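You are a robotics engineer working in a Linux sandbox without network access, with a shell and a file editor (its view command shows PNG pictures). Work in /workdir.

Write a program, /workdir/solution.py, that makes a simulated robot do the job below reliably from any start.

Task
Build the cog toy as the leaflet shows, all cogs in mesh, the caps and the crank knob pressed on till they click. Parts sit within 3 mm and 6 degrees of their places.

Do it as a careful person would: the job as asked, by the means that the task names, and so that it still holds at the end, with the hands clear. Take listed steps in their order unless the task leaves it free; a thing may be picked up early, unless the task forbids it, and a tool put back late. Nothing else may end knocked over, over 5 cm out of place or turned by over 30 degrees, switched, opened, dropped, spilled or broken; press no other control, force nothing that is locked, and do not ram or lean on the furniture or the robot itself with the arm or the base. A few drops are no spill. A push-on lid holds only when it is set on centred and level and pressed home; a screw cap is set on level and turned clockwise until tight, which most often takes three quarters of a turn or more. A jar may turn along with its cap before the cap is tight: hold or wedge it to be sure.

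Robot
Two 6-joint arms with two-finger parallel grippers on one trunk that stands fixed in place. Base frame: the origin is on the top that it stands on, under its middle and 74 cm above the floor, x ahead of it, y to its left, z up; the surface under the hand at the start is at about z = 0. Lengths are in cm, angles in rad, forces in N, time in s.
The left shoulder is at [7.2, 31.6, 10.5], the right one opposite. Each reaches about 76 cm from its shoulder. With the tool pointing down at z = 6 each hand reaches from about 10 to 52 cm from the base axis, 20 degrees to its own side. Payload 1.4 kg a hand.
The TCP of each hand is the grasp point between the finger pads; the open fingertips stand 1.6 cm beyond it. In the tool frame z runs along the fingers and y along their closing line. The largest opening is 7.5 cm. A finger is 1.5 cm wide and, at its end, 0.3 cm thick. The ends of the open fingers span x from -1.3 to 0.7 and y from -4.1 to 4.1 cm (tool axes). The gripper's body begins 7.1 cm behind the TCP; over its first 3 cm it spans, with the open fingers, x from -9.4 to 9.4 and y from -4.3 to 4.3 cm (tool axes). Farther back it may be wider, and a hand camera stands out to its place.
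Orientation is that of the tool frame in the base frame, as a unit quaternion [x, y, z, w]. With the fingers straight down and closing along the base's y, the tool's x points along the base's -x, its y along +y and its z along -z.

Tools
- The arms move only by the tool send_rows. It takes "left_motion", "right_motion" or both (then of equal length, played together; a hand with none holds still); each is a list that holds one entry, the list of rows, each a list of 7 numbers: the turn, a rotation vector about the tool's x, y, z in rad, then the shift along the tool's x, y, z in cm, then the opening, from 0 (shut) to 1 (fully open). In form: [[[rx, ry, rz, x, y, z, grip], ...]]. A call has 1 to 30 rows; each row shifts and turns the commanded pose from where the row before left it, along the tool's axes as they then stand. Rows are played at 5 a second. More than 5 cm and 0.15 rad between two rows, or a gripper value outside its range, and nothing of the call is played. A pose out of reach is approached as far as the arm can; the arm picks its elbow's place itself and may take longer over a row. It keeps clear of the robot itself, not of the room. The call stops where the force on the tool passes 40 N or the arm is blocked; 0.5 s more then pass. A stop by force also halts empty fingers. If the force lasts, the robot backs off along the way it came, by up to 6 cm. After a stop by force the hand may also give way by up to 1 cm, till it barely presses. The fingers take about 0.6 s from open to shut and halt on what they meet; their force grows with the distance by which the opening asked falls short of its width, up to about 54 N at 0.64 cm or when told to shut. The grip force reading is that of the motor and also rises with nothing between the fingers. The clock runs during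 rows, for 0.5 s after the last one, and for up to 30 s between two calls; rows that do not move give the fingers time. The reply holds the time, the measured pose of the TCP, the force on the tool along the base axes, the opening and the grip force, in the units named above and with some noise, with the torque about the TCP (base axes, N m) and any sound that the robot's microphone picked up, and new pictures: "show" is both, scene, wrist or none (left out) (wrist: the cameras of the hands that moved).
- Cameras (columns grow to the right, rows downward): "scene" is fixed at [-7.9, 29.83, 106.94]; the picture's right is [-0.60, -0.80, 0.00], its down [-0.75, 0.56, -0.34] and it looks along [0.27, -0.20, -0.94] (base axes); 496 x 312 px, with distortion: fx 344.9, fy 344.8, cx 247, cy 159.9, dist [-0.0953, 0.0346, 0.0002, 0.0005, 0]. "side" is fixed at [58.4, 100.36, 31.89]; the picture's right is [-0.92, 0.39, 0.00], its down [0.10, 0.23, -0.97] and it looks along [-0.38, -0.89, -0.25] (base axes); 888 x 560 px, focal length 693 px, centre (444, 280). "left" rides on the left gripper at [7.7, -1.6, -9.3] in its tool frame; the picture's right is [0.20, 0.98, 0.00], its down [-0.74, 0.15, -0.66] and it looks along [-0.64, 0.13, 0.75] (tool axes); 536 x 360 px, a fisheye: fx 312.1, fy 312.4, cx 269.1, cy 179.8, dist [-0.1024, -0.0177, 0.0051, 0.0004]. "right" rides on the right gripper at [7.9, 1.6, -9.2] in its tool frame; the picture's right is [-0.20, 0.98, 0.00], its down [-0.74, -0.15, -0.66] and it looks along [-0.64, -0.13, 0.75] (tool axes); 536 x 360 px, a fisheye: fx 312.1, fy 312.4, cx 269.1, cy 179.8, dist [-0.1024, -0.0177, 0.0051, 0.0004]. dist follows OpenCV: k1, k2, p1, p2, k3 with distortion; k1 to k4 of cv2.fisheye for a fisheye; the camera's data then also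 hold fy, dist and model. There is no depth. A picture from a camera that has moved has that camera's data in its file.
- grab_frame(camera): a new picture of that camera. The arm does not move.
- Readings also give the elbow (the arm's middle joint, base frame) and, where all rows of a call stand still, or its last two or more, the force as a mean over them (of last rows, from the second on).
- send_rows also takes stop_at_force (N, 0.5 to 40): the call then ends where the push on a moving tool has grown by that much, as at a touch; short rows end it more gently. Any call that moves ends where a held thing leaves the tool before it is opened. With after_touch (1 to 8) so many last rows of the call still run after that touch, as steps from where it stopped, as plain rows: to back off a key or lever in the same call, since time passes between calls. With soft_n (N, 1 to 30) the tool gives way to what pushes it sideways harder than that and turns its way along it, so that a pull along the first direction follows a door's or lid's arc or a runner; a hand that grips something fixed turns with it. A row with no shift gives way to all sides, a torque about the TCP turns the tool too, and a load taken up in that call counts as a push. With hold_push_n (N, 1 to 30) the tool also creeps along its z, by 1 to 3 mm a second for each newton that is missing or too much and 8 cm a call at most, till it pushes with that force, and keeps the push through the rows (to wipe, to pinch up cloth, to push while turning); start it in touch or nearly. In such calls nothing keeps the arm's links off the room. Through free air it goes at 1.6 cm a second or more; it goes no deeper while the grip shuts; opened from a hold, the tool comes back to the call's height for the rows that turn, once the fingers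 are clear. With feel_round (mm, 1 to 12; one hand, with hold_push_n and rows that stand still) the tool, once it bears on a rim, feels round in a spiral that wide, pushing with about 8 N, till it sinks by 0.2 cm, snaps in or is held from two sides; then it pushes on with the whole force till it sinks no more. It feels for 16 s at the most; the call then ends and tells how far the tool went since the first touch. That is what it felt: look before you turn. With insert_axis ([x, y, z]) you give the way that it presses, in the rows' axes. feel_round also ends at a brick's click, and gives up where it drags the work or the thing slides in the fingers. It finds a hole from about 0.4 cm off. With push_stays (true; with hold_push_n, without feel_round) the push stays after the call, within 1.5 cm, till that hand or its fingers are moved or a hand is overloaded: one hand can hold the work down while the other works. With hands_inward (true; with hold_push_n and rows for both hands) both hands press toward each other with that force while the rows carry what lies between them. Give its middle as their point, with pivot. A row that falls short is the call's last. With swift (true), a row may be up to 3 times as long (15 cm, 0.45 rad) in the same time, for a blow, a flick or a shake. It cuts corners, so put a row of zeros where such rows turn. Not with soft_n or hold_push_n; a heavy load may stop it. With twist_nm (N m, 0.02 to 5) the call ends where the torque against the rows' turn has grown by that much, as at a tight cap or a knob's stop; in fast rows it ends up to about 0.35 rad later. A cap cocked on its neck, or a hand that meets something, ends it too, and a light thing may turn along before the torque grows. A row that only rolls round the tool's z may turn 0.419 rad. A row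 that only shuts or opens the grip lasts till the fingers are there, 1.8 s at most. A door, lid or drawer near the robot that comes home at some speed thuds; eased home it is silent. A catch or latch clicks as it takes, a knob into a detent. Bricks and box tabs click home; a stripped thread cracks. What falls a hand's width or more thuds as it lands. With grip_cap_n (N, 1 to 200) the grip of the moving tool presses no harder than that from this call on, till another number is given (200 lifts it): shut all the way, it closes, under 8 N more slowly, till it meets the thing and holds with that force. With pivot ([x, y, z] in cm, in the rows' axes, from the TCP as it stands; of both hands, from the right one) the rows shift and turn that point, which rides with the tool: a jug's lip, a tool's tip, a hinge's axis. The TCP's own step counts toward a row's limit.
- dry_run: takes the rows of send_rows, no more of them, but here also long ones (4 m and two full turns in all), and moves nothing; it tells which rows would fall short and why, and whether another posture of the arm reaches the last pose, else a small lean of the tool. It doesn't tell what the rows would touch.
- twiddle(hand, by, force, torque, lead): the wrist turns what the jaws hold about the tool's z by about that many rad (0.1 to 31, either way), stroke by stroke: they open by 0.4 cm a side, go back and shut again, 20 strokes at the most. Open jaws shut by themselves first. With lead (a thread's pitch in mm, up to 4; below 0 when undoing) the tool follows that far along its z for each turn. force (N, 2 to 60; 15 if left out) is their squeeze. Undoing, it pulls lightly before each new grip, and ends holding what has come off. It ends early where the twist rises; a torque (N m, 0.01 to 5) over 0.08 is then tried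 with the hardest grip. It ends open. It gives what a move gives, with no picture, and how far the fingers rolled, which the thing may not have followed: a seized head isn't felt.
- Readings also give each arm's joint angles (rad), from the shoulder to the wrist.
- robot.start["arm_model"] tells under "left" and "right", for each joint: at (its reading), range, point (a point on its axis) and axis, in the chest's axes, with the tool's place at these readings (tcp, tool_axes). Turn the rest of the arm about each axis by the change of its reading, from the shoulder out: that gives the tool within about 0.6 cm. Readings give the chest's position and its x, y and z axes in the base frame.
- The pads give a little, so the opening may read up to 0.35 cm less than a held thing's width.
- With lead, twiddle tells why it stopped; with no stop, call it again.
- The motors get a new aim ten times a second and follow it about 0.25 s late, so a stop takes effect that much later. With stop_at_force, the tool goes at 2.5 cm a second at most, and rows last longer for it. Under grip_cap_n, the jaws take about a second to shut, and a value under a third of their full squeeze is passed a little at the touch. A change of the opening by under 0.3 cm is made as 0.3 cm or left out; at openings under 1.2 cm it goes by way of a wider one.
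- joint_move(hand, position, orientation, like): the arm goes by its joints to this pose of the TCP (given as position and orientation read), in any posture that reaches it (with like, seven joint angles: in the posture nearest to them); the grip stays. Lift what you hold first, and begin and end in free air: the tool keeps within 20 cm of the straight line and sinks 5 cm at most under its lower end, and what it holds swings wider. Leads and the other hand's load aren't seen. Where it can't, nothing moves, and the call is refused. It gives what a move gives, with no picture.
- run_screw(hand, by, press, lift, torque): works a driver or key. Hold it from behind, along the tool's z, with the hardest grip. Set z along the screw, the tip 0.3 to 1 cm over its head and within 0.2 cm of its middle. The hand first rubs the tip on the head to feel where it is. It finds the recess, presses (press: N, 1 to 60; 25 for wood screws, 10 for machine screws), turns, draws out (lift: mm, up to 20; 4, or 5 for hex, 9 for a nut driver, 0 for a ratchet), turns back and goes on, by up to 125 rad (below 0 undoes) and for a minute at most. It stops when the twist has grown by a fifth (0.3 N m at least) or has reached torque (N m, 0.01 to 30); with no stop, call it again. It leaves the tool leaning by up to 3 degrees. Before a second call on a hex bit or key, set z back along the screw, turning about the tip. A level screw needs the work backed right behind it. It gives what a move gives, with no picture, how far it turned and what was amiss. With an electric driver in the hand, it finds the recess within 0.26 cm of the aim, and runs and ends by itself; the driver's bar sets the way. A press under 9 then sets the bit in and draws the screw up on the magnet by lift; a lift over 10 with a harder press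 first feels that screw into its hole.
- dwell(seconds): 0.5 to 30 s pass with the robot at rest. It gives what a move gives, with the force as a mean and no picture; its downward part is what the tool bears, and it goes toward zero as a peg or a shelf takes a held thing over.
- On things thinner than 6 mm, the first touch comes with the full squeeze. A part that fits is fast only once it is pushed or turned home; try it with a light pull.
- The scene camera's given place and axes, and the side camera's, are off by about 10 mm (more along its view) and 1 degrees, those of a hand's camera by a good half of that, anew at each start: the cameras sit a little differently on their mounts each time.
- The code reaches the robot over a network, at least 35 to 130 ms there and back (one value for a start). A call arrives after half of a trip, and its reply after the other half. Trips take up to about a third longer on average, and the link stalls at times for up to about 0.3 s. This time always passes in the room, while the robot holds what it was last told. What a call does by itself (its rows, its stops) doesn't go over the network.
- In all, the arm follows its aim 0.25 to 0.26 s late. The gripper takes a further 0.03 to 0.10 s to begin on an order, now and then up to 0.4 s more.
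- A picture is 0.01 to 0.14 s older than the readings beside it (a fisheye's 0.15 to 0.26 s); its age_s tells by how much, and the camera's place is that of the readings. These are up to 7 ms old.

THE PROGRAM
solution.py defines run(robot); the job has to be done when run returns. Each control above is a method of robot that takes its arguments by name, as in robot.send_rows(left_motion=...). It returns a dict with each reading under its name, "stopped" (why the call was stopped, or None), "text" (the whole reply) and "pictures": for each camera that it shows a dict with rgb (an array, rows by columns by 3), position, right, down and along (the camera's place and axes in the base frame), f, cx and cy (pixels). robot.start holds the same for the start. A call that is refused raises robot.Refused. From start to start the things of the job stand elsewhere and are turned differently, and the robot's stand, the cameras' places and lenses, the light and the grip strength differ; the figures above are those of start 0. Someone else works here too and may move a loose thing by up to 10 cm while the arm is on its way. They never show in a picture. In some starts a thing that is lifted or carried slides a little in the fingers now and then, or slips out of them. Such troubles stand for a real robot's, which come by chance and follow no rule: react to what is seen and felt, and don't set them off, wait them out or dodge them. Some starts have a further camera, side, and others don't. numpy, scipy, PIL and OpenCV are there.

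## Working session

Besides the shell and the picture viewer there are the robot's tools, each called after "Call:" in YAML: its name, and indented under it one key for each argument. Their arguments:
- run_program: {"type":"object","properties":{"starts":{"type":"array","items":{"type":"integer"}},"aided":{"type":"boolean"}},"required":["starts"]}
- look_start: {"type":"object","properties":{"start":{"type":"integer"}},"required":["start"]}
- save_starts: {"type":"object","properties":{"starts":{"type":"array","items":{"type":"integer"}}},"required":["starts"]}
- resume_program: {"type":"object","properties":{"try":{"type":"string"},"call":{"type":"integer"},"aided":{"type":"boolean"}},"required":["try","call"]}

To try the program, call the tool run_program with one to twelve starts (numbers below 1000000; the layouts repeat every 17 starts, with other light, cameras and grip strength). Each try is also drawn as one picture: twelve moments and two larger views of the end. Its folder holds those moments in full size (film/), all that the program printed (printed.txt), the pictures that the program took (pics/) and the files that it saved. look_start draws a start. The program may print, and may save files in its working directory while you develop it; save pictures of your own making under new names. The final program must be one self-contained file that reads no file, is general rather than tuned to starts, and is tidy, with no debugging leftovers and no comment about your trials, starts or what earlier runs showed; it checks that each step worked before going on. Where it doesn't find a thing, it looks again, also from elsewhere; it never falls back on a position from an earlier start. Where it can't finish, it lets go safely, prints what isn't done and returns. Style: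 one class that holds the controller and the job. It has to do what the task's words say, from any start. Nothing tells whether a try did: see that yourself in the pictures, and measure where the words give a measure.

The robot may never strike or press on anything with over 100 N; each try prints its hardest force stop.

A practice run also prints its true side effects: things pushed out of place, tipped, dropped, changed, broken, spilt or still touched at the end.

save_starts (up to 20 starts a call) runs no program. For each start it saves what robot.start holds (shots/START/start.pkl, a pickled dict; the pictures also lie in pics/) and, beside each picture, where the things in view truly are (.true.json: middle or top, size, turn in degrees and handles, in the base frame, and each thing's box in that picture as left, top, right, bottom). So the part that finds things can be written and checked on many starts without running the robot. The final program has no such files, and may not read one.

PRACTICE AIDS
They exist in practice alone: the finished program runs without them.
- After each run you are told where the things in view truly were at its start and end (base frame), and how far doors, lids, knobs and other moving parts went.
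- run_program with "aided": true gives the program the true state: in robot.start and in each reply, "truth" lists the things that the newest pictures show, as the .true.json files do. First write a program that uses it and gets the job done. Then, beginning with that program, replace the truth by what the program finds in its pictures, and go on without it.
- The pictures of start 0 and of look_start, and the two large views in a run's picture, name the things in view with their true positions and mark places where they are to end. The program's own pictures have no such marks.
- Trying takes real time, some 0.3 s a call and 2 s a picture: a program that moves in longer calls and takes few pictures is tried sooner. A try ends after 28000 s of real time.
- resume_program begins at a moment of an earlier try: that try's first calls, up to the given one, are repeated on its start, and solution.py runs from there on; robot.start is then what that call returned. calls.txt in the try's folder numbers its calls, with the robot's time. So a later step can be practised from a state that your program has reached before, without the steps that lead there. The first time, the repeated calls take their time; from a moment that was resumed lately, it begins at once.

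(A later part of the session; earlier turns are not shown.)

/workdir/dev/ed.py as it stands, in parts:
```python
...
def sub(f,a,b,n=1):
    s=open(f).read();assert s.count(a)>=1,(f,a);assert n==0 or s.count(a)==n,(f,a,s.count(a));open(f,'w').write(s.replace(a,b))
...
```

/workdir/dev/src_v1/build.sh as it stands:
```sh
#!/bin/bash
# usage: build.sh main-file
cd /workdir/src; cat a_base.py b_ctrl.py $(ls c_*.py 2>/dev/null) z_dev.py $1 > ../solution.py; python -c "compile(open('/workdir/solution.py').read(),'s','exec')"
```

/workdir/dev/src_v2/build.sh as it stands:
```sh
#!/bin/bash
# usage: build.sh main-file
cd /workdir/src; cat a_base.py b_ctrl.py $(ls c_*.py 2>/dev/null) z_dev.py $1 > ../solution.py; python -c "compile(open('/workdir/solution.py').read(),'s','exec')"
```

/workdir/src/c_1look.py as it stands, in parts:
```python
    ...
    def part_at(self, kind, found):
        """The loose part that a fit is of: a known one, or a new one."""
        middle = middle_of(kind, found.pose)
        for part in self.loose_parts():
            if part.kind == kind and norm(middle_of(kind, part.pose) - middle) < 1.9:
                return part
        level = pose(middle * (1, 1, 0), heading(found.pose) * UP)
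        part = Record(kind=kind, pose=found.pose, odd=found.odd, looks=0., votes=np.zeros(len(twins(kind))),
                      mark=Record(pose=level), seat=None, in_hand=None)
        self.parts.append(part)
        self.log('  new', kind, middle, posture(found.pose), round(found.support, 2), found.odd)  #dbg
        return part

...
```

```bash
cd /workdir/src; cat c_2job.py z_dev.py m_main.py
```

```text
    # ------------------------------------------------------------ planning

    @staticmethod
    def grasps(part):
        """Tool poses that would hold a part where it rests."""
        spec, frame, count, shifts = KINDS[part.kind], part.pose, 24, [0]
        tips = spec.tips
        if posture(frame) == 'lying':
            axis = frame[:3, 2]
            side = unit(np.cross(UP, axis))
            frame = pose(middle_of(part.kind, frame))
            frame[:3, :3] = np.c_[axis, side, np.cross(axis, side)]
            count, tips = 2, .15 - spec.radius
            shifts = np.unique(np.array([-1, 0, 1]) * max(0, spec.height / 2 - .85))
        elif posture(frame) == 'inverted':
            frame, tips = frame @ flipped(part.kind), .15
        elif part.kind == 'yellow cog':
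            count = PINION.teeth
        yaw, tilt, shift = (each.ravel() for each in np.meshgrid(
            np.arange(count) * 2 * np.pi / count, TILTS, shifts))
        corners = FINGER[0] - PAD
        drop = (np.outer(np.cos(tilt), corners[:, 2]) + np.outer(np.sin(tilt), corners[:, 0])).max(1)
        return (frame @ pose(np.c_[shift, 0 * shift, drop + tips]) @ about('z', yaw)
                @ about('y', np.pi - tilt) @ pose(-PAD))

    def effort(self, hand, tools, rise, ground, opening, load=None):
        """How awkward it is to move between these poses and so far above them; infinite where
        it can't be done. A hand that already holds a part makes do with smaller margins."""
        least, tight = (1 * DEG, -.4) if hand.held else (3 * DEG, -.1)
        cost = np.full(len(tools), np.inf)
        which = np.flatnonzero(self.leeway(hand, self.angles_for(hand, tools, rounds=0)) > -4 * DEG)
        if len(which):
            low, high = (self.angles_for(hand, raised(tools[which], z), rounds=1) for z in sorted((0, rise)))
            leeway = np.minimum(self.leeway(hand, low), self.leeway(hand, high))
            which, low, high, leeway = (each[leeway > least] for each in (which, low, high, leeway))
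        if len(which):
            ends = np.array([low, high])
            room = self.room(hand, ends, ground, opening, load).min(0)
            wide, body = self.room(hand, low, ground, opening + 1.5, load), body_room(hand.foot, ends).min(0)
            cost[which] = np.where((room > tight) & (body > -1.7),
                                   2 * np.exp(-leeway / (4 * DEG)) + .1 * low[:, 5] ** 2 + low[:, 4] ** 2
                                   + .5 * (wide < -.1) + 2 * (room < -.1) + (2.2 - body).clip(0), np.inf)
            for failed in hand.tried:
                cost[which] += 4 * np.exp(-norm(gap(tools[which], failed) * (.3, .3, .3, 4, 4, 4), axis=1) ** 2)
        return cost

    @staticmethod
    def lift_for(part, ground):
        """How far a part has to go straight up to be free."""
        return max(HOVER, height_at(ground, part.pose[:3, 3]) + 1 - part.pose[2, 3])

    def holds(self, part, ground):
        """The best ways to hold a part, for each hand that can: tool poses in its frame, and costs."""
        for hand in self.hands:
            if hand.held is part:
                return [(hand, inv(part.in_hand)[None], np.zeros(1))]
        tools, options = self.grasps(part), []
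        for hand in self.hands:
            cost = self.effort(hand, tools, self.lift_for(part, ground), ground, KINDS[part.kind].width + 1.6)
            cost += (slant(tools) / (30 * DEG)) ** 2
            which = np.argsort(cost)[:np.isfinite(cost).sum()]
            if len(which):
                options.append((hand, inv(part.pose) @ tools[which], cost[which]))
        return options

    def plans(self, part, goals, rise, ground, on_board):
        """For each group of goals, the least awkward way for one hand to bring a part there."""
        best = [Record(cost=np.inf) for _ in goals]
        for hand, holds, picking in self.holds(part, ground):
            count = min(len(holds), 6000 // goals[..., 0, 0].size + 8) if posture(part.pose) == 'upright' else None
            tools = (goals[:, :, None] @ holds[:count]).reshape(-1, 4, 4)
            cost = self.effort(hand, tools, rise, ground, KINDS[part.kind].width + 1)
            cost += (slant(tools) / ((16 if on_board else 60) * DEG)) ** 2
            cost = cost.reshape(*goals.shape[:2], -1) + picking[:count]
            cost += 12 * np.abs(wrap(slant(goals), np.pi / 2))[..., None]
            for group, table in enumerate(cost):
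                goal, hold = np.unravel_index(table.argmin(), table.shape)
                if table.min() < best[group].cost:
                    best[group] = Record(cost=table.min(), hand=hand, hold=holds[hold],
                                         goal=goals[group, goal], on_board=on_board)
        return best

    def seats(self, step):
        """The poses on the board at which a step's part may end, a cog's in mesh with its mate."""
        spot, teeth = AXLES[step.axle] * (1, 1, 0), KINDS[step.kind].teeth
        fitted = {part.kind: part.seat for part in self.fitted_parts()}
        yaws = np.arange(24) * np.pi / 12
        if step.kind == 'knob':
            spot = apply(fitted['red cog'], np.array([[PIN.offset, 0, 0]]))[0] * (1, 1, 0)
        if step.kind in MATES:
            mate, count = MATES[step.kind]
            line = np.arctan2(*(spot - fitted[mate][:3, 3])[1::-1])
            turned = count * (line - heading(fitted[mate])) - np.pi
            yaws = line + np.pi + (turned + 2 * np.pi * np.arange(teeth)) / teeth
        return pose(spot + step.height * UP, np.outer(yaws, UP))

    @staticmethod
    def span(step):
        """The height of the peg's top over the part's seat, and the height where it is let go."""
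        top = PIN.height if step.kind == 'knob' else AXLES[step.axle, 2] - step.height
        return top, max(0., top - KINDS[step.kind].height - .8) if 'spacer' in step.kind else 0.

    def plan_fitting(self, part, step, ground):
        top, end = self.span(step)
        goals = raised(self.board.pose @ self.seats(step), end)
        return self.plans(part, goals[None], top + 1.6 - end, ground, True)[0]

    def free_spots(self, part, ground):
        """Bare spots on the table, spread out, the roomy ones and those between the arms first."""
        room = cv2.distanceTransform(np.uint8(ground < .3), cv2.DIST_L2, 5) * CELL
        spots = np.dstack([*np.mgrid[9:48:1.5, -48:49:1.5], np.zeros((26, 65))]).reshape(-1, 3)
        spare = height_at(room, spots) - max(KINDS[part.kind].radius, KINDS[part.kind].height / 2)
        reach = np.array([norm(spots - hand.foot, axis=1) for hand in self.hands])
        score = np.minimum(spare, 8) - .4 * (reach.max(0) - 38).clip(0, 12)
        score[(spare < 1.5) | (reach.min(0) < 16) | (reach.min(0) > 46)] = -np.inf
        chosen = []
        while len(chosen) < 20 and np.isfinite(score.max()):
            chosen.append(spots[score.argmax()])
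            score[norm(spots - chosen[-1], axis=1) < 8] = -np.inf
        return np.array(chosen).reshape(-1, 3)

    @staticmethod
    def rests(part, spots, how):
        """Poses over each spot from which a part would come to rest in this posture."""
        spec, now = KINDS[part.kind], posture(part.pose)
        tipping = np.arctan2(spec.radius, spec.height / 2)
        leans = {'upright': 0, 'lying': np.pi / 2, 'inverted': np.pi}[how] + np.zeros(1)
        if how != now or part.odd:
            leans = leans + np.array([0, .33, .44]) * (tipping if how == 'upright' else np.pi / 2 - tipping)
        yaw, lean = (each.ravel() for each in np.meshgrid(np.arange(12) * np.pi / 6, leans))
        return resting(part.kind, spots[:, None], yaw, lean)

    def route(self, part, step):
        """The next move for a part: onto the board, or to a spot from which it gets on better."""
        ground, now = self.heights(without=part), posture(part.pose)
        best = self.plan_fitting(part, step, ground) if now == 'upright' else Record(cost=np.inf)
        spots = self.free_spots(part, ground)
        if best.cost < RELAY + 1 or not len(spots):
            return best
        stages = ['upright', 'lying', 'inverted']
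        stage = stages.index(now)
        for how in stages[max(stage - 1, 0):stage + 1]:
            goals = self.rests(part, spots, how)
            if how == now != 'upright':
                goals = goals[:6, :12:3].reshape(-1, 1, 4, 4)
            for plan in sorted(self.plans(part, goals, HOVER, ground, False), key=lambda plan: plan.cost):
                plan.cost += RELAY + 40 * stages.index(how)
                if plan.cost >= best.cost:
                    break
                spot = middle_of(part.kind, plan.goal) * (1, 1, 0)
                there = Record(**{**vars(part), 'odd': False, 'pose': resting(
                    part.kind, spot, heading(plan.goal), stages.index(how) * np.pi / 2)})
                if how == 'upright':
                    onward = self.plan_fitting(there, step, ground)
                else:
                    onward = self.plans(there, self.rests(there, spot[None], stages[stages.index(how) - 1]),
                                        HOVER, ground, False)[0]
                plan.cost += min(onward.cost, 20 + norm(spot - self.board.pose[:3, 3]) / 4)
                best = plan if plan.cost < best.cost else best
        return best

    def choose(self, step):
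        """The part for a step and its next move."""
        parts = [part for part in self.loose_parts() if part.kind == step.kind]
        doubts = [3 / (1 + part.looks) ** 2 - 3 * (part.in_hand is not None) for part in parts]
        direct = [self.plan_fitting(part, step, self.heights(without=part)).cost
                  if posture(part.pose) == 'upright' else np.inf for part in parts]
        far = [norm(part.pose[:3, 3] - self.board.pose[:3, 3]) / 20 for part in parts]
        for index in np.argsort(np.minimum(direct, 6 + np.array(far)) + doubts):
            plan = self.route(parts[index], step)
            if np.isfinite(plan.cost):
                return parts[index], plan
        raise RuntimeError(f'no hand can take the {step.kind}')

    # ------------------------------------------------------------ handling

    def measure_loose(self, view, part):
        """Measures a part from close by; tells whether it is about where it was thought to be."""
        before = part.pose
        found = self.fit_part(view, part.kind, before, part.odd, .4, (14, 10, 6, 3))
        self.log('  hover', found and (round(found.support, 2), found.count, gap(found.pose, before), np.sqrt(np.diag(found.spread))[:3]), part.votes[:2])  #dbg
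        if not found or found.support < .6:
            self.forget(part)
            self.register(view, part.kind)
            return False
        if norm(gap(found.pose, before)[:2]) > .8:
            part.mark = None
        self.take_sighting(view, part, found)
        seen = inv(view.camera) @ part.pose
        self.calibrate(1, [view])
        part.pose = view.camera @ seen
        return norm(gap(part.pose, before) * (1, 1, 1, 6, 6, 6)) < 1.5

    def pick(self, part, plan):
        hand, spec = plan.hand, KINDS[part.kind]
        lift = self.lift_for(part, self.heights(without=part))
        self.park(self.hands[1 - hand.index])
        hand.grip = min(1., (spec.width + 1.6) / FULL_OPENING)
        self.travel(hand, raised(part.pose @ plan.hold, lift), below=lift, still=3, show='wrist')
        if not self.measure_loose(self.look(hand), part):
            return
        self.close_in(hand, part.pose @ plan.hold, (.9, .1), .2)
        self.set_grip(hand, 0)
        self.log('  gripped', hand.opening)  #dbg
        if not -.5 < hand.opening - spec.width < .35:
            self.set_grip(hand, spec.width + 1.6)
            raise RuntimeError(f'the fingers missed the {part.kind}')
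        part.in_hand = inv(self.tool(hand)) @ part.pose
        part.in_hand[1, 3] -= middle_of(part.kind, part.in_hand)[1]
        hand.held, part.mark = part, None
        self.glide(hand, raised(self.tool(hand), lift))

    def measure_held(self, view, part):
        """Measures how a part sits in the fingers. That it has slid or turned there is believed
        only if this fits clearly better."""
        spec, tool = KINDS[part.kind], self.tool(view.hand)
        axes, centre = np.kron(np.eye(2), tool[:3, :3]), pose(spec.height / 2 * UP)
        steady = np.array([.15, .07, .1, .012, .015 + .05 * part.odd, .05 * bool(spec.teeth)])
        slid = [moved(part.pose @ centre, axes @ (x, 0, z, 0, turn, 0)) @ inv(centre)
                for x, z in ((0, 0), (.35, 0), (-.35, 0), (0, .35), (0, .7), (0, -.35))
                for turn in (0, .25, -.25)]
        starts = [(tool @ part.gripped, 0, ()), (part.pose, 0, ()), (part.pose, 0, (6, 3)),
                  (part.pose, 3, (20, 12, 6, 3))] + [(frame, 1, ()) for frame in slid]
        best, region = Record(score=.45, pose=part.pose), shows(view, spec.colour)
        for frame, slack, coarse in starts:
            spread = steady + np.array([.1, 0, .1, 0, .05, 0]) * slack
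            found = fit(view, self.models[part.kind], frame, axes * spread ** 2 @ axes.T, coarse,
                        (4, 2.5, 1.5, 1.2), region)
            if found:
                change = gap(found.pose @ centre, tool @ part.gripped @ centre) * (1, 1, 1, 2, 2, 1)
                found.score = found.support - (.08 + 3 / found.count) * bool(slack) - .06 * norm(change)
                found.slack = slack  #dbg
                best = found if found.score > best.score else best
        self.log('  held', round(best.score, 2), getattr(best, 'slack', None), getattr(best, 'count', 0), gap(best.pose, part.pose) @ axes)  #dbg
        part.pose, part.in_hand = best.pose, inv(tool) @ best.pose
        return best  #dbg

    def let_go(self, hand, rise, **options):
        hand.held = None
        self.set_grip(hand, hand.opening + 1.1)
        try:
            self.glide(hand, raised(self.tool(hand), rise), **options)
        except RuntimeError:
            self.back_off()

    def put_down(self, part, plan):
        """Sets a held part on the table, if the picture shows the spot still free."""
        hand, spec = plan.hand, KINDS[part.kind]
        self.travel(hand, raised(plan.goal, HOVER) @ plan.hold, below=HOVER, still=3, show='wrist')
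        view = self.look(hand)
        self.measure_held(view, part)
        self.register(view)
        ground, goal = self.heights(), plan.goal @ inv(part.in_hand)
        if not np.isfinite(self.effort(hand, goal[None], HOVER, ground, spec.width + 1, part)[0]):
            raise RuntimeError(f'there is no room to put the {part.kind} down')
        self.close_in(hand, goal, (.7,), 1)
        self.sink(hand, self.tool(hand)[2, 3] - goal[2, 3] + .2)
        lean = np.round(slant(-plan.goal) / (np.pi / 2)) * np.pi / 2
        part.pose = resting(part.kind, middle_of(part.kind, part.pose) * (1, 1, 0), heading(part.pose), lean)
        part.odd = False
        self.let_go(hand, HOVER)

    def line_up(self, part, step, hand, height, twist):
        """Looks at the held part and the board together, and brings it right over its peg."""
        view = self.look(hand)
        self.measure_held(view, part)
        board = self.locate_board(view)
        if board is None:
            self.find_board(list(self.views_of(self.board.pose[:3, 3], 3)))
            raise RuntimeError('the board was not where it had been')
        seats = board @ self.seats(step)
        seat = seats[(seats[:, :3, 0] @ part.pose[:3, 0]).argmax()]
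        if step.kind in MATES:
            seat = seat @ about('z', twist * 2 * np.pi / KINDS[step.kind].teeth)
        else:
            seat = seat @ about('z', wrap(heading(part.pose) - heading(seat)))
        goal = seat @ inv(part.in_hand)
        end = self.span(step)[1]
        if not np.isfinite(self.effort(hand, raised(goal, end)[None], height - end, self.heights(),
                                       KINDS[step.kind].width + 1)[0]):
            raise RuntimeError(f'the {step.kind} can not be put on as it is held')
        self.close_in(hand, goal, (height + .6, height + .3), .09)
        return seat

    def press_home(self, part, hand, seat, top):
        """Presses a cap or the knob on till it clicks; tells whether it did."""
        def on_peg():
            return part.pose[2, 3] < seat[2, 3] + top - .35
        clicks = self.clicks
        self.sink(hand, part.pose[2, 3] - seat[2, 3] + .1)
        if not on_peg():
            self.feel(hand)
            self.log('  felt', gap(part.pose, seat)[:3])  #dbg
        return self.clicks > clicks or on_peg() and self.press(hand)

    def slide_on(self, part, step, hand, seat, top):
        """Slides a spacer or a cog down its axle; tells whether it got there."""
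        def above():
            return part.pose[2, 3] - seat[2, 3]
        if self.sink(hand, above() - top + 1.1) > .65:
            self.feel(hand)
            self.log('  felt', gap(part.pose, seat)[:3])  #dbg
            if above() > top - .6:
                return False
        if step.kind in MATES and above() > .7 and self.sink(hand, above() - .3) > .55:
            return False
        end = self.span(step)[1]
        if above() > end:
            self.sink(hand, above() - end + .1)
        return above() < end + .55

    def put_on(self, part, step, plan):
        """Puts a held part on its peg, and checks in a picture that it sits at its place."""
        hand, top = plan.hand, self.span(step)[0]
        hover = raised(plan.goal, top + 1 - self.span(step)[1]) @ plan.hold
        self.travel(hand, raised(hover, .6), below=top + 1.6 - self.span(step)[1], still=1)
        for twist in (0, 0, .25, -.25, .5):
            self.glide(hand, hover, still=2, show='wrist')
            seat = self.line_up(part, step, hand, top, twist)
            hover = raised(seat, top + 1) @ inv(part.in_hand)
            if (self.press_home(part, hand, seat, top) if step.kind in PRESSED
                    else self.slide_on(part, step, hand, seat, top)):
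                break
            self.glide(hand, raised(self.tool(hand), hover[2, 3] + .6 - self.tool(hand)[2, 3]))
        else:
            raise RuntimeError(f'the {step.kind} does not go on')
        part.seat = self.seats(step)[0]
        part.seat = part.seat @ about('z', heading(part.pose) - heading(self.board.pose @ part.seat))
        self.let_go(hand, hover[2, 3] + .6 - self.tool(hand)[2, 3], still=3, show='wrist')
        if not self.sits(self.look(hand), part) and not any(
                self.sits(view, part) for view in self.views_of((self.board.pose @ part.seat)[:3, 3], 3)):
            part.pose, part.seat = self.board.pose @ part.seat, None
            self.forget(part)
            raise RuntimeError(f'the {step.kind} does not sit at its place')

    def sits(self, view, part):
        board = self.locate_board(view)
        found = board is not None and self.fit_seated(view, part, board, .3)
        self.log('  check', found and (round(found.support, 2), found.count, gap(found.pose, board @ part.seat)))  #dbg
        return bool(found) and found.support > .45 and norm(gap(found.pose, board @ part.seat)[:3]) < .3

    # ------------------------------------------------------------ the job

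    def count_loose(self, kind):
        return sum(part.kind == kind for part in self.loose_parts())

    def search(self, step):
        """Looks for a part of a step's kind where one was last seen and, if no other is known,
        over the whole table."""
        def found(view):
            self.register(view, step.kind)
            return self.count_loose(step.kind) > known
        known, spot = self.count_loose(step.kind), self.last_seen.pop(step.kind, None)
        if spot is not None and any(found(view) for view in self.views_of(spot, 3)) or known:
            return
        for hand in sorted(self.hands, key=lambda hand: -self.tool(hand)[1, 3] * hand.side):
            self.park(self.hands[1 - hand.index])
            if sum(found(self.develop(view)) for view in self.sweep(hand)):
                return
        if not any(found(view) for view in self.views_of(self.board.pose[:3, 3], 4)):
            raise RuntimeError(f'no {step.kind} is in sight')

    def back_off(self):
        """After a trouble, takes a hand that is down among the things straight up."""
        for hand in self.hands:
            ground = self.heights()
            for _ in range(3):
                if self.room(hand, hand.angles, ground, hand.opening, hand.held) > 1:
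                    break
                try:
                    self.glide(hand, raised(self.tool(hand), 2))
                except RuntimeError:
                    break

    def advance(self, step):
        """Makes one move toward the end of a step."""
        held = next((hand.held for hand in self.hands if hand.held), None)
        wanted = sum(later.kind == step.kind for later in STEPS[len(self.fitted_parts()):])
        if not held and self.count_loose(step.kind) < (wanted if step.kind in self.last_seen else 1):
            self.log('== search', step.kind)  #dbg
            self.search(step)
            return
        part, plan = (held, self.route(held, step)) if held else self.choose(step)
        self.log('==', step.kind, step.axle, 'held' if held else 'free', part and (part.pose[:3, 3], posture(part.pose), round(plan.cost, 1)), *((plan.hand.name, 'board' if plan.on_board else plan.goal[:3, 3], 'tilts', round(float(slant(part.pose @ plan.hold) / DEG)), round(float(slant(plan.goal @ plan.hold) / DEG))) if plan and np.isfinite(plan.cost) else ()))  #dbg
        if not np.isfinite(plan.cost):
            raise RuntimeError(f'there is nowhere to put the {step.kind}')
        plan.hand.tried.append((plan.goal if held else part.pose) @ plan.hold)
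        if not held:
            self.pick(part, plan)
        elif plan.on_board:
            self.put_on(part, step, plan)
        else:
            self.put_down(part, plan)
        plan.hand.tried.pop()

    def build(self):
        """Works through the leaflet's steps."""
        while len(self.fitted_parts()) < len(STEPS):
            done, began, troubles = len(self.fitted_parts()), self.reply['time'], []
            for hand in self.hands:
                hand.tried = []
            for _ in range(40):
                self.robot.checkpoint(self)  #dbg
                try:
                    self.advance(STEPS[done])
                except (RuntimeError, self.robot.Refused) as trouble:
                    print(f'trouble: {trouble}')
                    self.log('TROUBLE', trouble)  #dbg
                    troubles.append(str(trouble))
                    self.back_off()
                if len(self.fitted_parts()) > done or self.reply['time'] > began + PATIENCE:
                    break
            if len(self.fitted_parts()) == done:
                raise RuntimeError(troubles[-1] if troubles else 'no move helped')

    def finish(self):
        """Sets down what a hand still holds and takes both hands out of the way."""
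        for hand in self.hands:
            try:
                if hand.held:
                    part, ground = hand.held, self.heights()
                    goals = self.rests(part, self.free_spots(part, ground), posture(part.pose))
                    plan = self.plans(part, goals.reshape(1, -1, 4, 4), HOVER, ground, False)[0]
                    if np.isfinite(plan.cost):
                        self.put_down(part, plan)
                self.park(hand)
            except (RuntimeError, self.robot.Refused) as trouble:
                print(f'trouble with the {hand.name} hand at the end: {trouble}')

    def run(self):
        try:
            if not self.board:  #dbg
                self.survey()  #dbg
            self.build()
        except (RuntimeError, self.robot.Refused) as trouble:
            missing = [f'{step.kind} at axle {step.axle + 1}' for step in STEPS[len(self.fitted_parts()):]]
            print(f'Stopped because {trouble}. Not put on: {", ".join(missing)}.')
        else:
            print('The cog toy is built.')
        self.finish()


import pickle as _pickle, time as _time, traceback as _tb
np.set_printoptions(precision=2, suppress=True, linewidth=200)


class Recorder:
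    def __init__(self, robot):
        self._robot, self.Refused, self.start = robot, robot.Refused, robot.start
        self._file = open('replies.pkl', 'wb')
        self.calls = 0
        self._dump('start', {}, robot.start)

    def _dump(self, name, args, reply):
        if isinstance(reply, dict):
            reply = dict(reply)
            reply['pictures'] = {k: {**p, 'rgb': cv2.imencode('.png', p['rgb'], [cv2.IMWRITE_PNG_COMPRESSION, 1])[1]}
                                 for k, p in (reply.get('pictures') or {}).items()}
        _pickle.dump((name, args, reply), self._file)
        self._file.flush()

    def checkpoint(self, job):
        with open(f'state_{self.calls}.pkl', 'wb') as f:
            _pickle.dump({k: v for k, v in vars(job).items() if k not in ('robot', 'models', 'furniture', 'reply')}, f)

    def __getattr__(self, name):
        def call(**args):
            self.calls += 1
            try:
                reply = getattr(self._robot, name)(**args)
            except self.Refused as error:
                self._dump(name, args, str(error))
                raise
            self._dump(name, args, reply)
            return reply
        return call


LOG = open('log.txt', 'w')


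def restore(job, path):
    vars(job).update(_pickle.load(open(path, 'rb')))
    job.furniture = job.map_furniture()


def run(robot):
    CogToy(Recorder(robot)).run()
```

```bash
cd /workdir/dev; cat ed.py hs.py t_pin.py t_plan.py st.py lg.sh; ls; ls /workdir /workdir/runs 2>/dev/null
```

```text
import re,os
os.chdir('/workdir/src')
A,B,L,J='a_base.py','b_ctrl.py','c_1look.py','c_2job.py'
def sub(f,a,b,n=1):
    s=open(f).read();assert s.count(a)>=1,(f,a);assert n==0 or s.count(a)==n,(f,a,s.count(a));open(f,'w').write(s.replace(a,b))
def method(f,name,new):
    "replaces a def (with its decorator) by new text"
    s=open(f).read()
    m=re.search(r'^( *)(@staticmethod\n *)?def '+name+r'\(',s,re.M);assert m,name
    ind=len(m.group(1));rest=s[m.end():]
    e=re.search(r'\n\n+(?= {0,%d}\S)'%ind,rest)
    end=m.end()+e.start()+1 if e else len(s)
    open(f,'w').write(s[:m.start()]+new.lstrip('\n')+s[end:] if new.strip() else s[:m.start()]+s[end:].lstrip('\n'))
import os
os.environ['OMP_NUM_THREADS']='1';os.environ['OPENBLAS_NUM_THREADS']='1'
from replay import *
from show import *
import itertools,time
load(globals())
MODELS={**{kind: model(kind) for kind in KINDS}, 'board': board_model()}
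def samples(name,pat='*'):
    for f in sorted(glob.glob(f'/workdir/dev/hv/{pat}.pkl')):
        for s in pickle.load(open(f,'rb')):
            if s['name']==name: yield s
def opened(s,dev=True):
    st,v,a=pickle.loads(s['blob'])
    job=CogToy.__new__(CogToy);vars(job).update(st);job.models=MODELS;job.sightings=[];job.robot=Record(calls=s['call'],Refused=Refused)
    v.rgb=np.float32(cv2.imdecode(v.rgb,1))
    job.furniture=job.map_furniture()
    if dev: job.develop(v)
    return job,v,a
def draw(view,found,box=(80,220,190,350),sc=2.5,text=''):
    r0,r1,c0,c1=box
    im=cv2.resize(np.uint8(view.rgb)[r0:r1,c0:c1],None,fx=sc,fy=sc,interpolation=cv2.INTER_CUBIC)
    if found:
        for p,a in zip(found.pixels,found.agree): cv2.circle(im,tuple(np.int32((p-(c0,r0)+.5)*sc)),1,(0,255,0) if a>.5 else (255,0,0),-1)
    cv2.putText(im,text,(3,12),0,.42,(255,255,0));return im
NAMES={'cap':'axle cap','knob':'knob'}
from hs import *
import collections
out=collections.defaultdict(list)
for f in sorted(glob.glob('/workdir/dev/hv/*.pkl')):
  for s in pickle.load(open(f,'rb')):
    tr=[t for t in s['truth'] or [] if 'red cog' in t['name']]
    if s['name']=='register' and s['call']<46:
        tr=[t for t in truth(int(s['run'].split('start')[1])) if 'red cog' in t['name']]
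    if not tr or (s['run']=='014_start1' and s['call']>415) or (s['run']=='014_start14' and s['call']>105): continue
    job,view,a=opened(s,False);ps=[p for p in job.parts if p.kind=='red cog'];frame=None
    part=ps[0] if ps else Record(kind='red cog')
    if s['name']=='register' and s['call']<46:
        job.develop(view)
        for ray in job.blobs(view,'red cog',False):
            fo=job.identify(view,'red cog',ray,False);frame=fo and fo.pose
    elif ps and s['name']=='locate_board' and part.seat is not None and s['result'] is not None:
        job.develop(view);fo=job.fit_seated(view,part,s['result']);frame=fo.pose if fo and fo.support>.6 and fo.count>40 else None
    elif s['name'] in('measure_loose','measure_held') and a[0].kind=='red cog':
        job.develop(view);part=a[0];fo=job.fit_part(view,'red cog',part.pose,False,.4,(14,10,6,3));frame=fo.pose if fo and fo.support>.6 else None
    if frame is None: continue
    frames=frame@twins('red cog');k=np.abs(wrap(heading(frames)-tr[0]['yaw']*DEG)).argmin()
    v=job.votes(view,part,frames)+np.zeros(16);v=np.roll(v,-k)
    out[s['run'],s['name']].append((v[0],v[1:].max()))
for k,v in out.items(): print(k[0][4:],k[1],' '.join(f'{a:.1f}/{b:.1f}' for a,b in v).replace('0.','.').replace('-.0','.0'))
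from replay import *
import time
load(globals())
def things(start):
    T={}
    for s in (start,start+17):
        for f in glob.glob(f'/workdir/shots/{s}/pics/*.true.json'):
            for t in json.load(open(f))['things']: T[t['name'],round(t['centre'][0]),round(t['centre'][1])]=t
        if s==start and len(T)>=18:break
    return list(T.values())
class Fake(CogToy):
    rows=0;moves=0
    def play_rows(s,hand,readings=(),still=0,**o):
        readings=np.reshape(readings,(-1,4,4));s.rows+=len(readings)+still+2.5;s.robot.calls+=1
        if len(readings):
            q=inverse(hand.foot,readings);assert np.isfinite(q).all() and s.leeway(hand,q).min()>-.01,('limit',q)
            hand.reading=readings[-1];hand.angles=q[-1]
        hand.opening=hand.grip*7.5 or s.width
        if hand.held: hand.held.pose=s.tool(hand)@hand.held.in_hand
        s.reply={hand.name+"_force":0,"time":s.rows/5}
    def look(s,hand):return Record(hand=hand)
    def measure_loose(s,v,part):s.width=KINDS[part.kind].width;s.moves+=1;return True
    def measure_held(s,v,p):pass
    def register(s,*a):pass
    def locate_board(s,v):return s.board.pose
    def sits(s,v,p):return True
    def press(s,*a):return True
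    def reaches(s,h,path):return body_room(h.foot,path).min()>-.5
def make(start,rng):
    st=pickle.load(open(f'/workdir/shots/{start}/start.pkl','rb'))
    job=Fake(Record(start=st,calls=0,checkpoint=lambda j:0,Refused=Refused))
    T=things(start)
    for t in T:
        n=t['name'].replace('axle ','').replace('crank ','');c=np.array(t['centre'])*(1,1,0)
        if n=='cog board':job.board=Record(pose=pose(c,t['yaw']*DEG*UP))
        elif n=='leaflet':
            F=pose(c,(t['yaw']+90)*DEG*UP)@pose((-8.7,0,0));job.leaflet=F;job.furniture=job.map_furniture()
        elif n in KINDS:
            if any(p.kind==n and norm(middle_of(n,p.pose)[:2]-c[:2])<2 for p in job.parts):continue
            job.parts.append(Record(kind=n,pose=resting(n,c,t['yaw']*DEG,np.pi/2*(n=='knob')),odd=False,looks=5,mark=None,seat=None,in_hand=None,tried=[],votes=0))
    need=[s.kind for s in STEPS]
    for p in job.parts:need.remove(p.kind)
    for n in need:
        room=cv2.distanceTransform(np.uint8(job.heights()<.3),cv2.DIST_L2,5)*CELL
        while True:
            c=np.array([rng.uniform(5,55),rng.uniform(-60,60),0])
            if height_at(room,c)>KINDS[n].radius+3 and min(norm(c-h.foot) for h in job.hands)<55:break
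        job.parts.append(Record(kind=n,pose=resting(n,c,rng.uniform(0,6.3),np.pi/2*(n=='knob')),odd=False,looks=5,mark=None,seat=None,in_hand=None,tried=[],votes=0))
    for h in job.hands:
        h.angles=job.angles_for(h,job.stance(h,-45,19));h.reading=forward(h.foot,h.angles)
    return job,need
if __name__=='__main__':
  for start in map(int,sys.argv[1:]):
    LOG=open(f'/tmp/plan{start}.txt','w');job,need=make(start,np.random.default_rng(start));t=time.time()
    job.run();print(start,'invented',need,'leaflet',job.leaflet is not None,'picks',job.moves,'robot s',round(job.rows/5),'cpu',round(time.time()-t),flush=True)
from replay import *
from show import *
import itertools,time
load(globals())
def state(run,call):
    job=CogToy(Record(start=decode(next(entries(run))[2]),calls=call,Refused=Refused))
    vars(job).update(pickle.load(open(f'{folder(run)}/state_{call}.pkl','rb')));job.furniture=job.map_furniture();return job
def view_at(job,run,call,last={}):
    for i,(n,a,r) in enumerate(itertools.islice(entries(run),call+1)):
        if isinstance(r,dict) and 'left_position' in r and i>job.robot.calls:
            job.take_readings(decode(r) if i==call else r)
    job.robot.calls=call
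    hand=[h for h in job.hands if h.name in job.reply['pictures']][0];return job.look(hand)
#!/bin/bash
# lg.sh run from to [exclude]
awk -v a=$2 -v b=$3 '$1>=a && $1<=b' /workdir/runs/$1/log.txt | grep -v "${4:-turned}" | sed 's/np.float..//g; s/array//g; s/the commanded pose is now the measured one//; s/  */ /g; s/((/(/g' | cut -c1-${5:-200}
__pycache__
ba.pkl
ba.py
ba2.py
ba3.pkl
ba3.py
base.py
c1.py
cmd.pkl
ed.py
eng.py
harvest.py
hs.py
hv
k1.py
k2.py
k3.py
kin.py
lg.sh
replay.py
show.py
src_v0
src_v1
src_v2
st.py
t1.py
t2.pkl
t2.py
t3.py
t_cal.py
t_cls.py
t_cmd.py
t_cov.py
t_ext.py
t_h0.py
t_h1.py
t_h2.py
t_h3.py
t_h4.py
t_k1.py
t_mat.py
t_mv.py
t_near.py
t_p2.py
t_pin.py
t_plan.py
t_pole.py
t_pole2.py
t_self.py
t_self2.py
t_self3.py
t_self4.py
t_self5.py
t_self6.py
t_sur.py
t_v.py
t_x.py
vis0.py
/workdir:
dev
pics
runs
shots
solution.py
src
start0
v

/workdir/runs:
002_start2
003_start2
004_start2
005_start2
007_start22
007_start24
007_start6
007_start9
008_start9
009_start9
010_start9
011_start2
012_start3
012_start4
012_start9
013_start3
014_start0
014_start1
014_start10
014_start11
014_start12
014_start13
014_start14
014_start2
014_start5
014_start6
014_start7
014_start8
```

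```bash
cd /workdir/dev; cat > /tmp/e1.py <<'EOF'
from ed import *
sub(J,"""        hand.held, part.mark = part, None
""","""        hand.held, part.gripped, part.mark = part, part.in_hand, None
""")
sub(L,"mark=Record(pose=level), seat=None, in_hand=None)","mark=Record(pose=level), seat=None, in_hand=None, gripped=None)")
EOF
PYTHONPATH=. python /tmp/e1.py; sed -i 's/job=CogToy.__new__(CogToy);vars(job).update(st)/job=CogToy.__new__(CogToy);job.table=None;vars(job).update(st)/' hs.py; cat replay.py; cd ../src; ./build.sh m_main.py; cd ../dev; time python t_pin.py 2>&1 | tail -70
```

```text
import pickle,cv2,glob,sys,json
import numpy as np
np.set_printoptions(precision=2,suppress=True,linewidth=200)
class End(BaseException):pass
class Refused(Exception):pass
def folder(run): return glob.glob(f'/workdir/runs/*{run}')[-1]
def entries(run):
    f=open(folder(run)+'/replies.pkl','rb')
    while True:
        try: name,args,r=pickle.load(f)
        except EOFError: return
        yield name,args,r
def decode(r):
    if isinstance(r,dict):
        for p in r['pictures'].values(): p['rgb']=cv2.imdecode(p['rgb'],1)
    return r
class Replay:
    Refused=Refused
    def __init__(s,run,stop=10**9):
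        s.it=entries(run);s.start=decode(next(s.it)[2]);s.calls=0;s.stop=stop
    def __getattr__(s,name):
        def call(**a):
            if s.calls>=s.stop: raise End
            try:n,args,r=next(s.it)
            except StopIteration: raise End
            s.calls+=1
            if n!=name: print('DIVERGED at',s.calls,n,name);raise End
            if isinstance(r,str): raise Refused(r)
            return decode(r)
        return call
def source(): return ''.join(open(f).read() for f in ['/workdir/src/a_base.py','/workdir/src/b_ctrl.py']+sorted(glob.glob('/workdir/src/c_*.py')))
def load(g):
    g['LOG']=open('/tmp/log.txt','w')
    open('/tmp/joined.py','w').write(source());exec(compile(source(),'/tmp/joined.py','exec'),g)
def truth(start):
    T={}
    for f in glob.glob(f'/workdir/shots/{start%17}/pics/*.true.json'):
        for t in json.load(open(f))['things']: T[t['name'],tuple(t['centre'])]=t
    return list(T.values())
start3 register .2/.1 .2/-.1 .0/.0
start3 measure_loose .8/.0
start3 measure_held .0/.2
start3 locate_board .8/.0 .0/.0 .0/.0 .6/.0 .4/.0 1.0/.0 1.0/.0 .6/.3 .6/.4 .0/.0 .0/.0 .0/.0 .0/.0 .0/.0 .0/.0 .0/.0 .0/.0 .0/.0 .0/.0 .0/.0 .0/.0 .0/.0 .0/.0 .0/.0 .0/.0 .0/.0 .0/.0 .0/.0 .0/.0
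start4 register .3/-.1 .4/-.1 .2/.1
start4 measure_loose .8/.0
start4 measure_held 1.1/.0
start4 locate_board .7/.0 .0/.0 .8/.0 .0/.0 .3/.0 .6/.0 .6/.0 .0/.4 .0/.4
start9 register .3/-.1 .3/.0 .2/-.1
start9 measure_loose .7/.0
start9 measure_held 1.1/.7
start9 locate_board .7/-.1 .8/.0 .7/.0 .6/.0 .3/.0 .6/.3 .6/.1 .4/.0 .4/.0
start0 register .1/.1 .1/.1
start0 measure_loose .8/.0
start0 measure_held .0/.6
start0 locate_board .8/.0 .0/.0 .9/.0 .0/.0 .0/.0 .8/.0 .8/.0 .0/.0 .0/.0 .0/-.3 .0/-.3
start1 register .3/-.1 .2/.1
start1 measure_loose .0/-.2
start1 measure_held .0/.7
start1 locate_board .8/.0 .8/.0 .8/.0 .0/.0 .0/.0 .6/.0 .6/.0 .0/.0 .0/.4 .0/.4 .0/.1 .0/.0
start10 register .2/.0 .2/.1 .2/.2
start10 measure_loose .8/.0
start10 measure_held 1.1/.0
start10 locate_board .7/-.2 .8/.0 .8/.0 .0/.0 .0/.0 .0/.0 .3/.4 .0/.0 .0/.0 .3/.3 .6/.0 .0/.0
start11 register .3/.0 .3/.1
start11 measure_loose .8/-.2
start11 measure_held 1.2/.3
start11 locate_board .8/.0 .8/.2 .9/.1 .0/.0 .0/.3 .6/.6 .2/.6
start12 register .2/.2 .2/.1 .2/.1
start12 measure_loose .9/.0
start12 measure_held .0/.7
start12 locate_board .8/.0 .0/.0 1.0/.0 .8/.0 .8/.0 1.1/.0 1.1/.0 .7/.0 .8/.1 .9/-.3 .0/.0
start13 register .4/-.1 .3/-.1
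start14 register .3/.0 .3/-.1 .1/.1
start2 register .2/.1 .2/.1 .1/.1
start5 register .3/-.1 .2/.1 .1/.1 .4/-.1
start5 measure_loose .8/-.2
start5 measure_held .0/.4
start5 locate_board .7/-.2 .8/.0 .8/.0 .8/.0 .8/.0 .4/.6 .3/.6 .1/.4 .2/.4 .2/.0 .2/.0 .9/.0 .0/.0
start6 register .0/.0 .0/.0
start6 measure_loose .9/.9 1.0/1.2 .8/.0
start6 measure_held .0/.0 1.3/.1
start6 locate_board .8/-.2 .9/.0 .9/.0 .9/.0 .9/.0 .8/.0 .8/.0 .0/.0 .0/.0
start7 register .3/-.1 .4/-.1 .2/.1
start7 measure_loose .7/.0
start7 measure_held 1.0/.0
start7 locate_board .7/.0 .8/.0 .8/.0 .0/.0 .2/.0 .0/.0 .0/.0 .2/.4 .2/.4 .0/.0 .0/.0 .6/.0 .0/.2
start8 register .0/.0 .4/-.1
start8 measure_loose .9/-.3
start8 measure_held .0/.0
start8 locate_board .8/-.2 .9/.0 .9/.0 .5/.0 .6/.0 .0/.0 .0/.0 .0/.4 .0/.4 .0/.0 .0/.0
real	0m26.751s
user	0m25.153s
sys	0m1.739s
```

```bash
cd /workdir/dev; cat harvest.py t_near.py t_v.py show.py
```

```text
# replays a run with its own solution.py and dumps the state before chosen methods
import os
os.environ['OMP_NUM_THREADS']='1';os.environ['OPENBLAS_NUM_THREADS']='1'
from replay import *
import copy,io,contextlib
cv2.setNumThreads(1)
run=sys.argv[1]
src=open(folder(run)+'/solution.py').read().split('import pickle as _pickle')[0]
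g={'LOG':open('/dev/null','w'),'__name__':'sol'};exec(compile(src,'sol','exec'),g)
C=g['CogToy'];out=[]
def hook(name):
    old=getattr(C,name)
    def new(self,view,*a):
        st={k:v for k,v in vars(self).items() if k not in('robot','models','furniture','reply','sightings')}
        v=copy.copy(view);v.rgb=cv2.imencode('.png',np.uint8(view.rgb))[1];v.clear=v.labels=None
        blob=pickle.dumps((st,v,a))
        r=old(self,view,*a)
        out.append(dict(name=name,run=run,call=self.robot.calls,blob=blob,truth=self.reply.get('truth'),result=r if name=='locate_board' else None))
        return r
    setattr(C,name,new)
for n in('measure_held','measure_loose','locate_board','register'):hook(n)
R=Replay(run);R.checkpoint=lambda job:None
try:
    with contextlib.redirect_stdout(io.StringIO()):C(R).run()
except End:pass
os.makedirs('/workdir/dev/hv',exist_ok=True);pickle.dump(out,open(f'/workdir/dev/hv/{run}.pkl','wb'));print(run,R.calls,len(out))
from st import *
job=state('014_start2',105);job.errors=np.array([ERROR_MEAN,ERROR_MEAN]);job.stand*=0
def fam(spot,tips=.15):
    yaw,tilt,side=(e.ravel() for e in np.meshgrid(np.arange(48)*np.pi/24,np.array([-28,-25,-20,-12,0,10,20,30,37,44])*DEG,np.array([-25,-20,-15,-10,0,10,15,20,25])*DEG))
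    return pose((*spot,.6))@about('z',yaw)@about('x',side)@about('y',np.pi-tilt)@pose(-PAD),yaw,tilt,side
for spot in((14.3,-29.1),(11.9,23.5),(13.1,23.9)):
    tools,yaw,tilt,side=fam(spot);print(spot)
    job.parts=[];ground=job.furniture
    for h in job.hands:
        q=np.array([job.angles_for(h,raised(tools,z)) for z in(0,2)]);ok=job.leeway(h,q).min(0)>2*DEG;q=np.nan_to_num(q)
        body=body_room(h.foot,q).min(0);room=job.room(h,q,ground,3.4).min(0)
        for s in np.unique(np.abs(side)):
            m=ok&(np.abs(side)==s)&(room>-.7)
            if m.any():
                i=np.argsort(-np.where(m,body,-99))[:3]
                print('  ',h.name,'side',round(s/DEG),m.sum(),[(round(body[k],1),round(wrap(yaw[k])/DEG),round(tilt[k]/DEG),round(side[k]/DEG),round(room[k],1)) for k in i if m[k]])
from replay import *
from show import *
import itertools
run=sys.argv[1];args=sys.argv[2:];crop=None
if args[0]=='crop': crop=True;args=args[1:]
want=[int(c) for c in args];ims={}
for i,(n,a,r) in enumerate(itertools.islice(entries(run),max(want)+1)):
    if i in want and isinstance(r,dict) and r['pictures']:
        r=decode(r);im=list(r['pictures'].values())[0]['rgb'].copy()
        if crop: im=cv2.resize(im[80:220,190:350],None,fx=2.5,fy=2.5,interpolation=cv2.INTER_CUBIC)
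        ims[i]=im;cv2.putText(im,str(i),(5,15),0,.5,(255,255,0))
want=[w for w in want if w in ims]
mont([ims[i] for i in want],3 if len(want)>4 or crop else 2,sc=1 if len(want)>4 or crop else 1.2)
import numpy as np,cv2,pickle,sys
def mont(ims,cols=3,out='/workdir/v/a.png',sc=1):
    h=max(i.shape[0] for i in ims);w=max(i.shape[1] for i in ims)
    rows=-(-len(ims)//cols);M=np.zeros((rows*h,cols*w,3),np.uint8)
    for k,i in enumerate(ims):M[k//cols*h:k//cols*h+i.shape[0],k%cols*w:k%cols*w+i.shape[1]]=i
    if sc!=1:M=cv2.resize(M,None,fx=sc,fy=sc,interpolation=cv2.INTER_CUBIC if sc>1 else cv2.INTER_AREA)
    cv2.imwrite(out,M[...,::-1])
```

```bash
cd /workdir/runs; for r in 012* 014*; do echo $r $(grep -c ' double ' $r/log.txt) $(awk '$1<60' $r/log.txt | grep -c ' gone ') $(grep -m1 ' survey ' $r/log.txt | grep -o "('[a-z ]*'" | sort | uniq -c | awk '{printf "%s%s ", $1, substr($2,3,3)}'); done; grep -h ' double ' 012*/log.txt 014*/log.txt | head -30
```

```text
012_start3 0 0 1blu 5cap 1gre 2kno 1pur 1red 4sho 1tal 1yel
012_start4 0 0 1blu 6cap 2gre 1kno 1pur 1red 4sho 1tal 1yel
012_start9 0 0 1blu 5cap 1gre 1kno 1pur 1red 4sho 1tal 1yel
014_start0 0 0 1blu 5cap 1gre 1kno 1pur 1red 4sho 1tal 1yel
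014_start1 0 0 1blu 5cap 1gre 1kno 1pur 1red 4sho 1tal 1yel
014_start10 0 0 1blu 5cap 1gre 1kno 1pur 1red 4sho 1tal 1yel
014_start11 0 0 1blu 5cap 1gre 1kno 1pur 1red 4sho 1tal 1yel
014_start12 0 0 1blu 5cap 1gre 1kno 1pur 1red 4sho 1tal 1yel
014_start13 0 0 1blu 5cap 1gre 1kno 1pur 1red 4sho 1tal 1yel
014_start14 0 0 1blu 5cap 1gre 1kno 1pur 1red 4sho 1tal 1yel
014_start2 0 0 1blu 5cap 1gre 1kno 1pur 1red 5sho 1tal 1yel
014_start5 0 0 1blu 5cap 1gre 1kno 1pur 1red 4sho 1tal 1yel
014_start6 0 0 1blu 5cap 1gre 1kno 1pur 1red 4sho 1tal 1yel
014_start7 0 0 1blu 5cap 1gre 1kno 1pur 1red 4sho 1tal 1yel
014_start8 1 2 1blu 7cap 1gre 1kno 2pur 1red 6sho 1tal 1yel
44   double yellow cog [21.42 16.23  0.  ] 0.7870494
```

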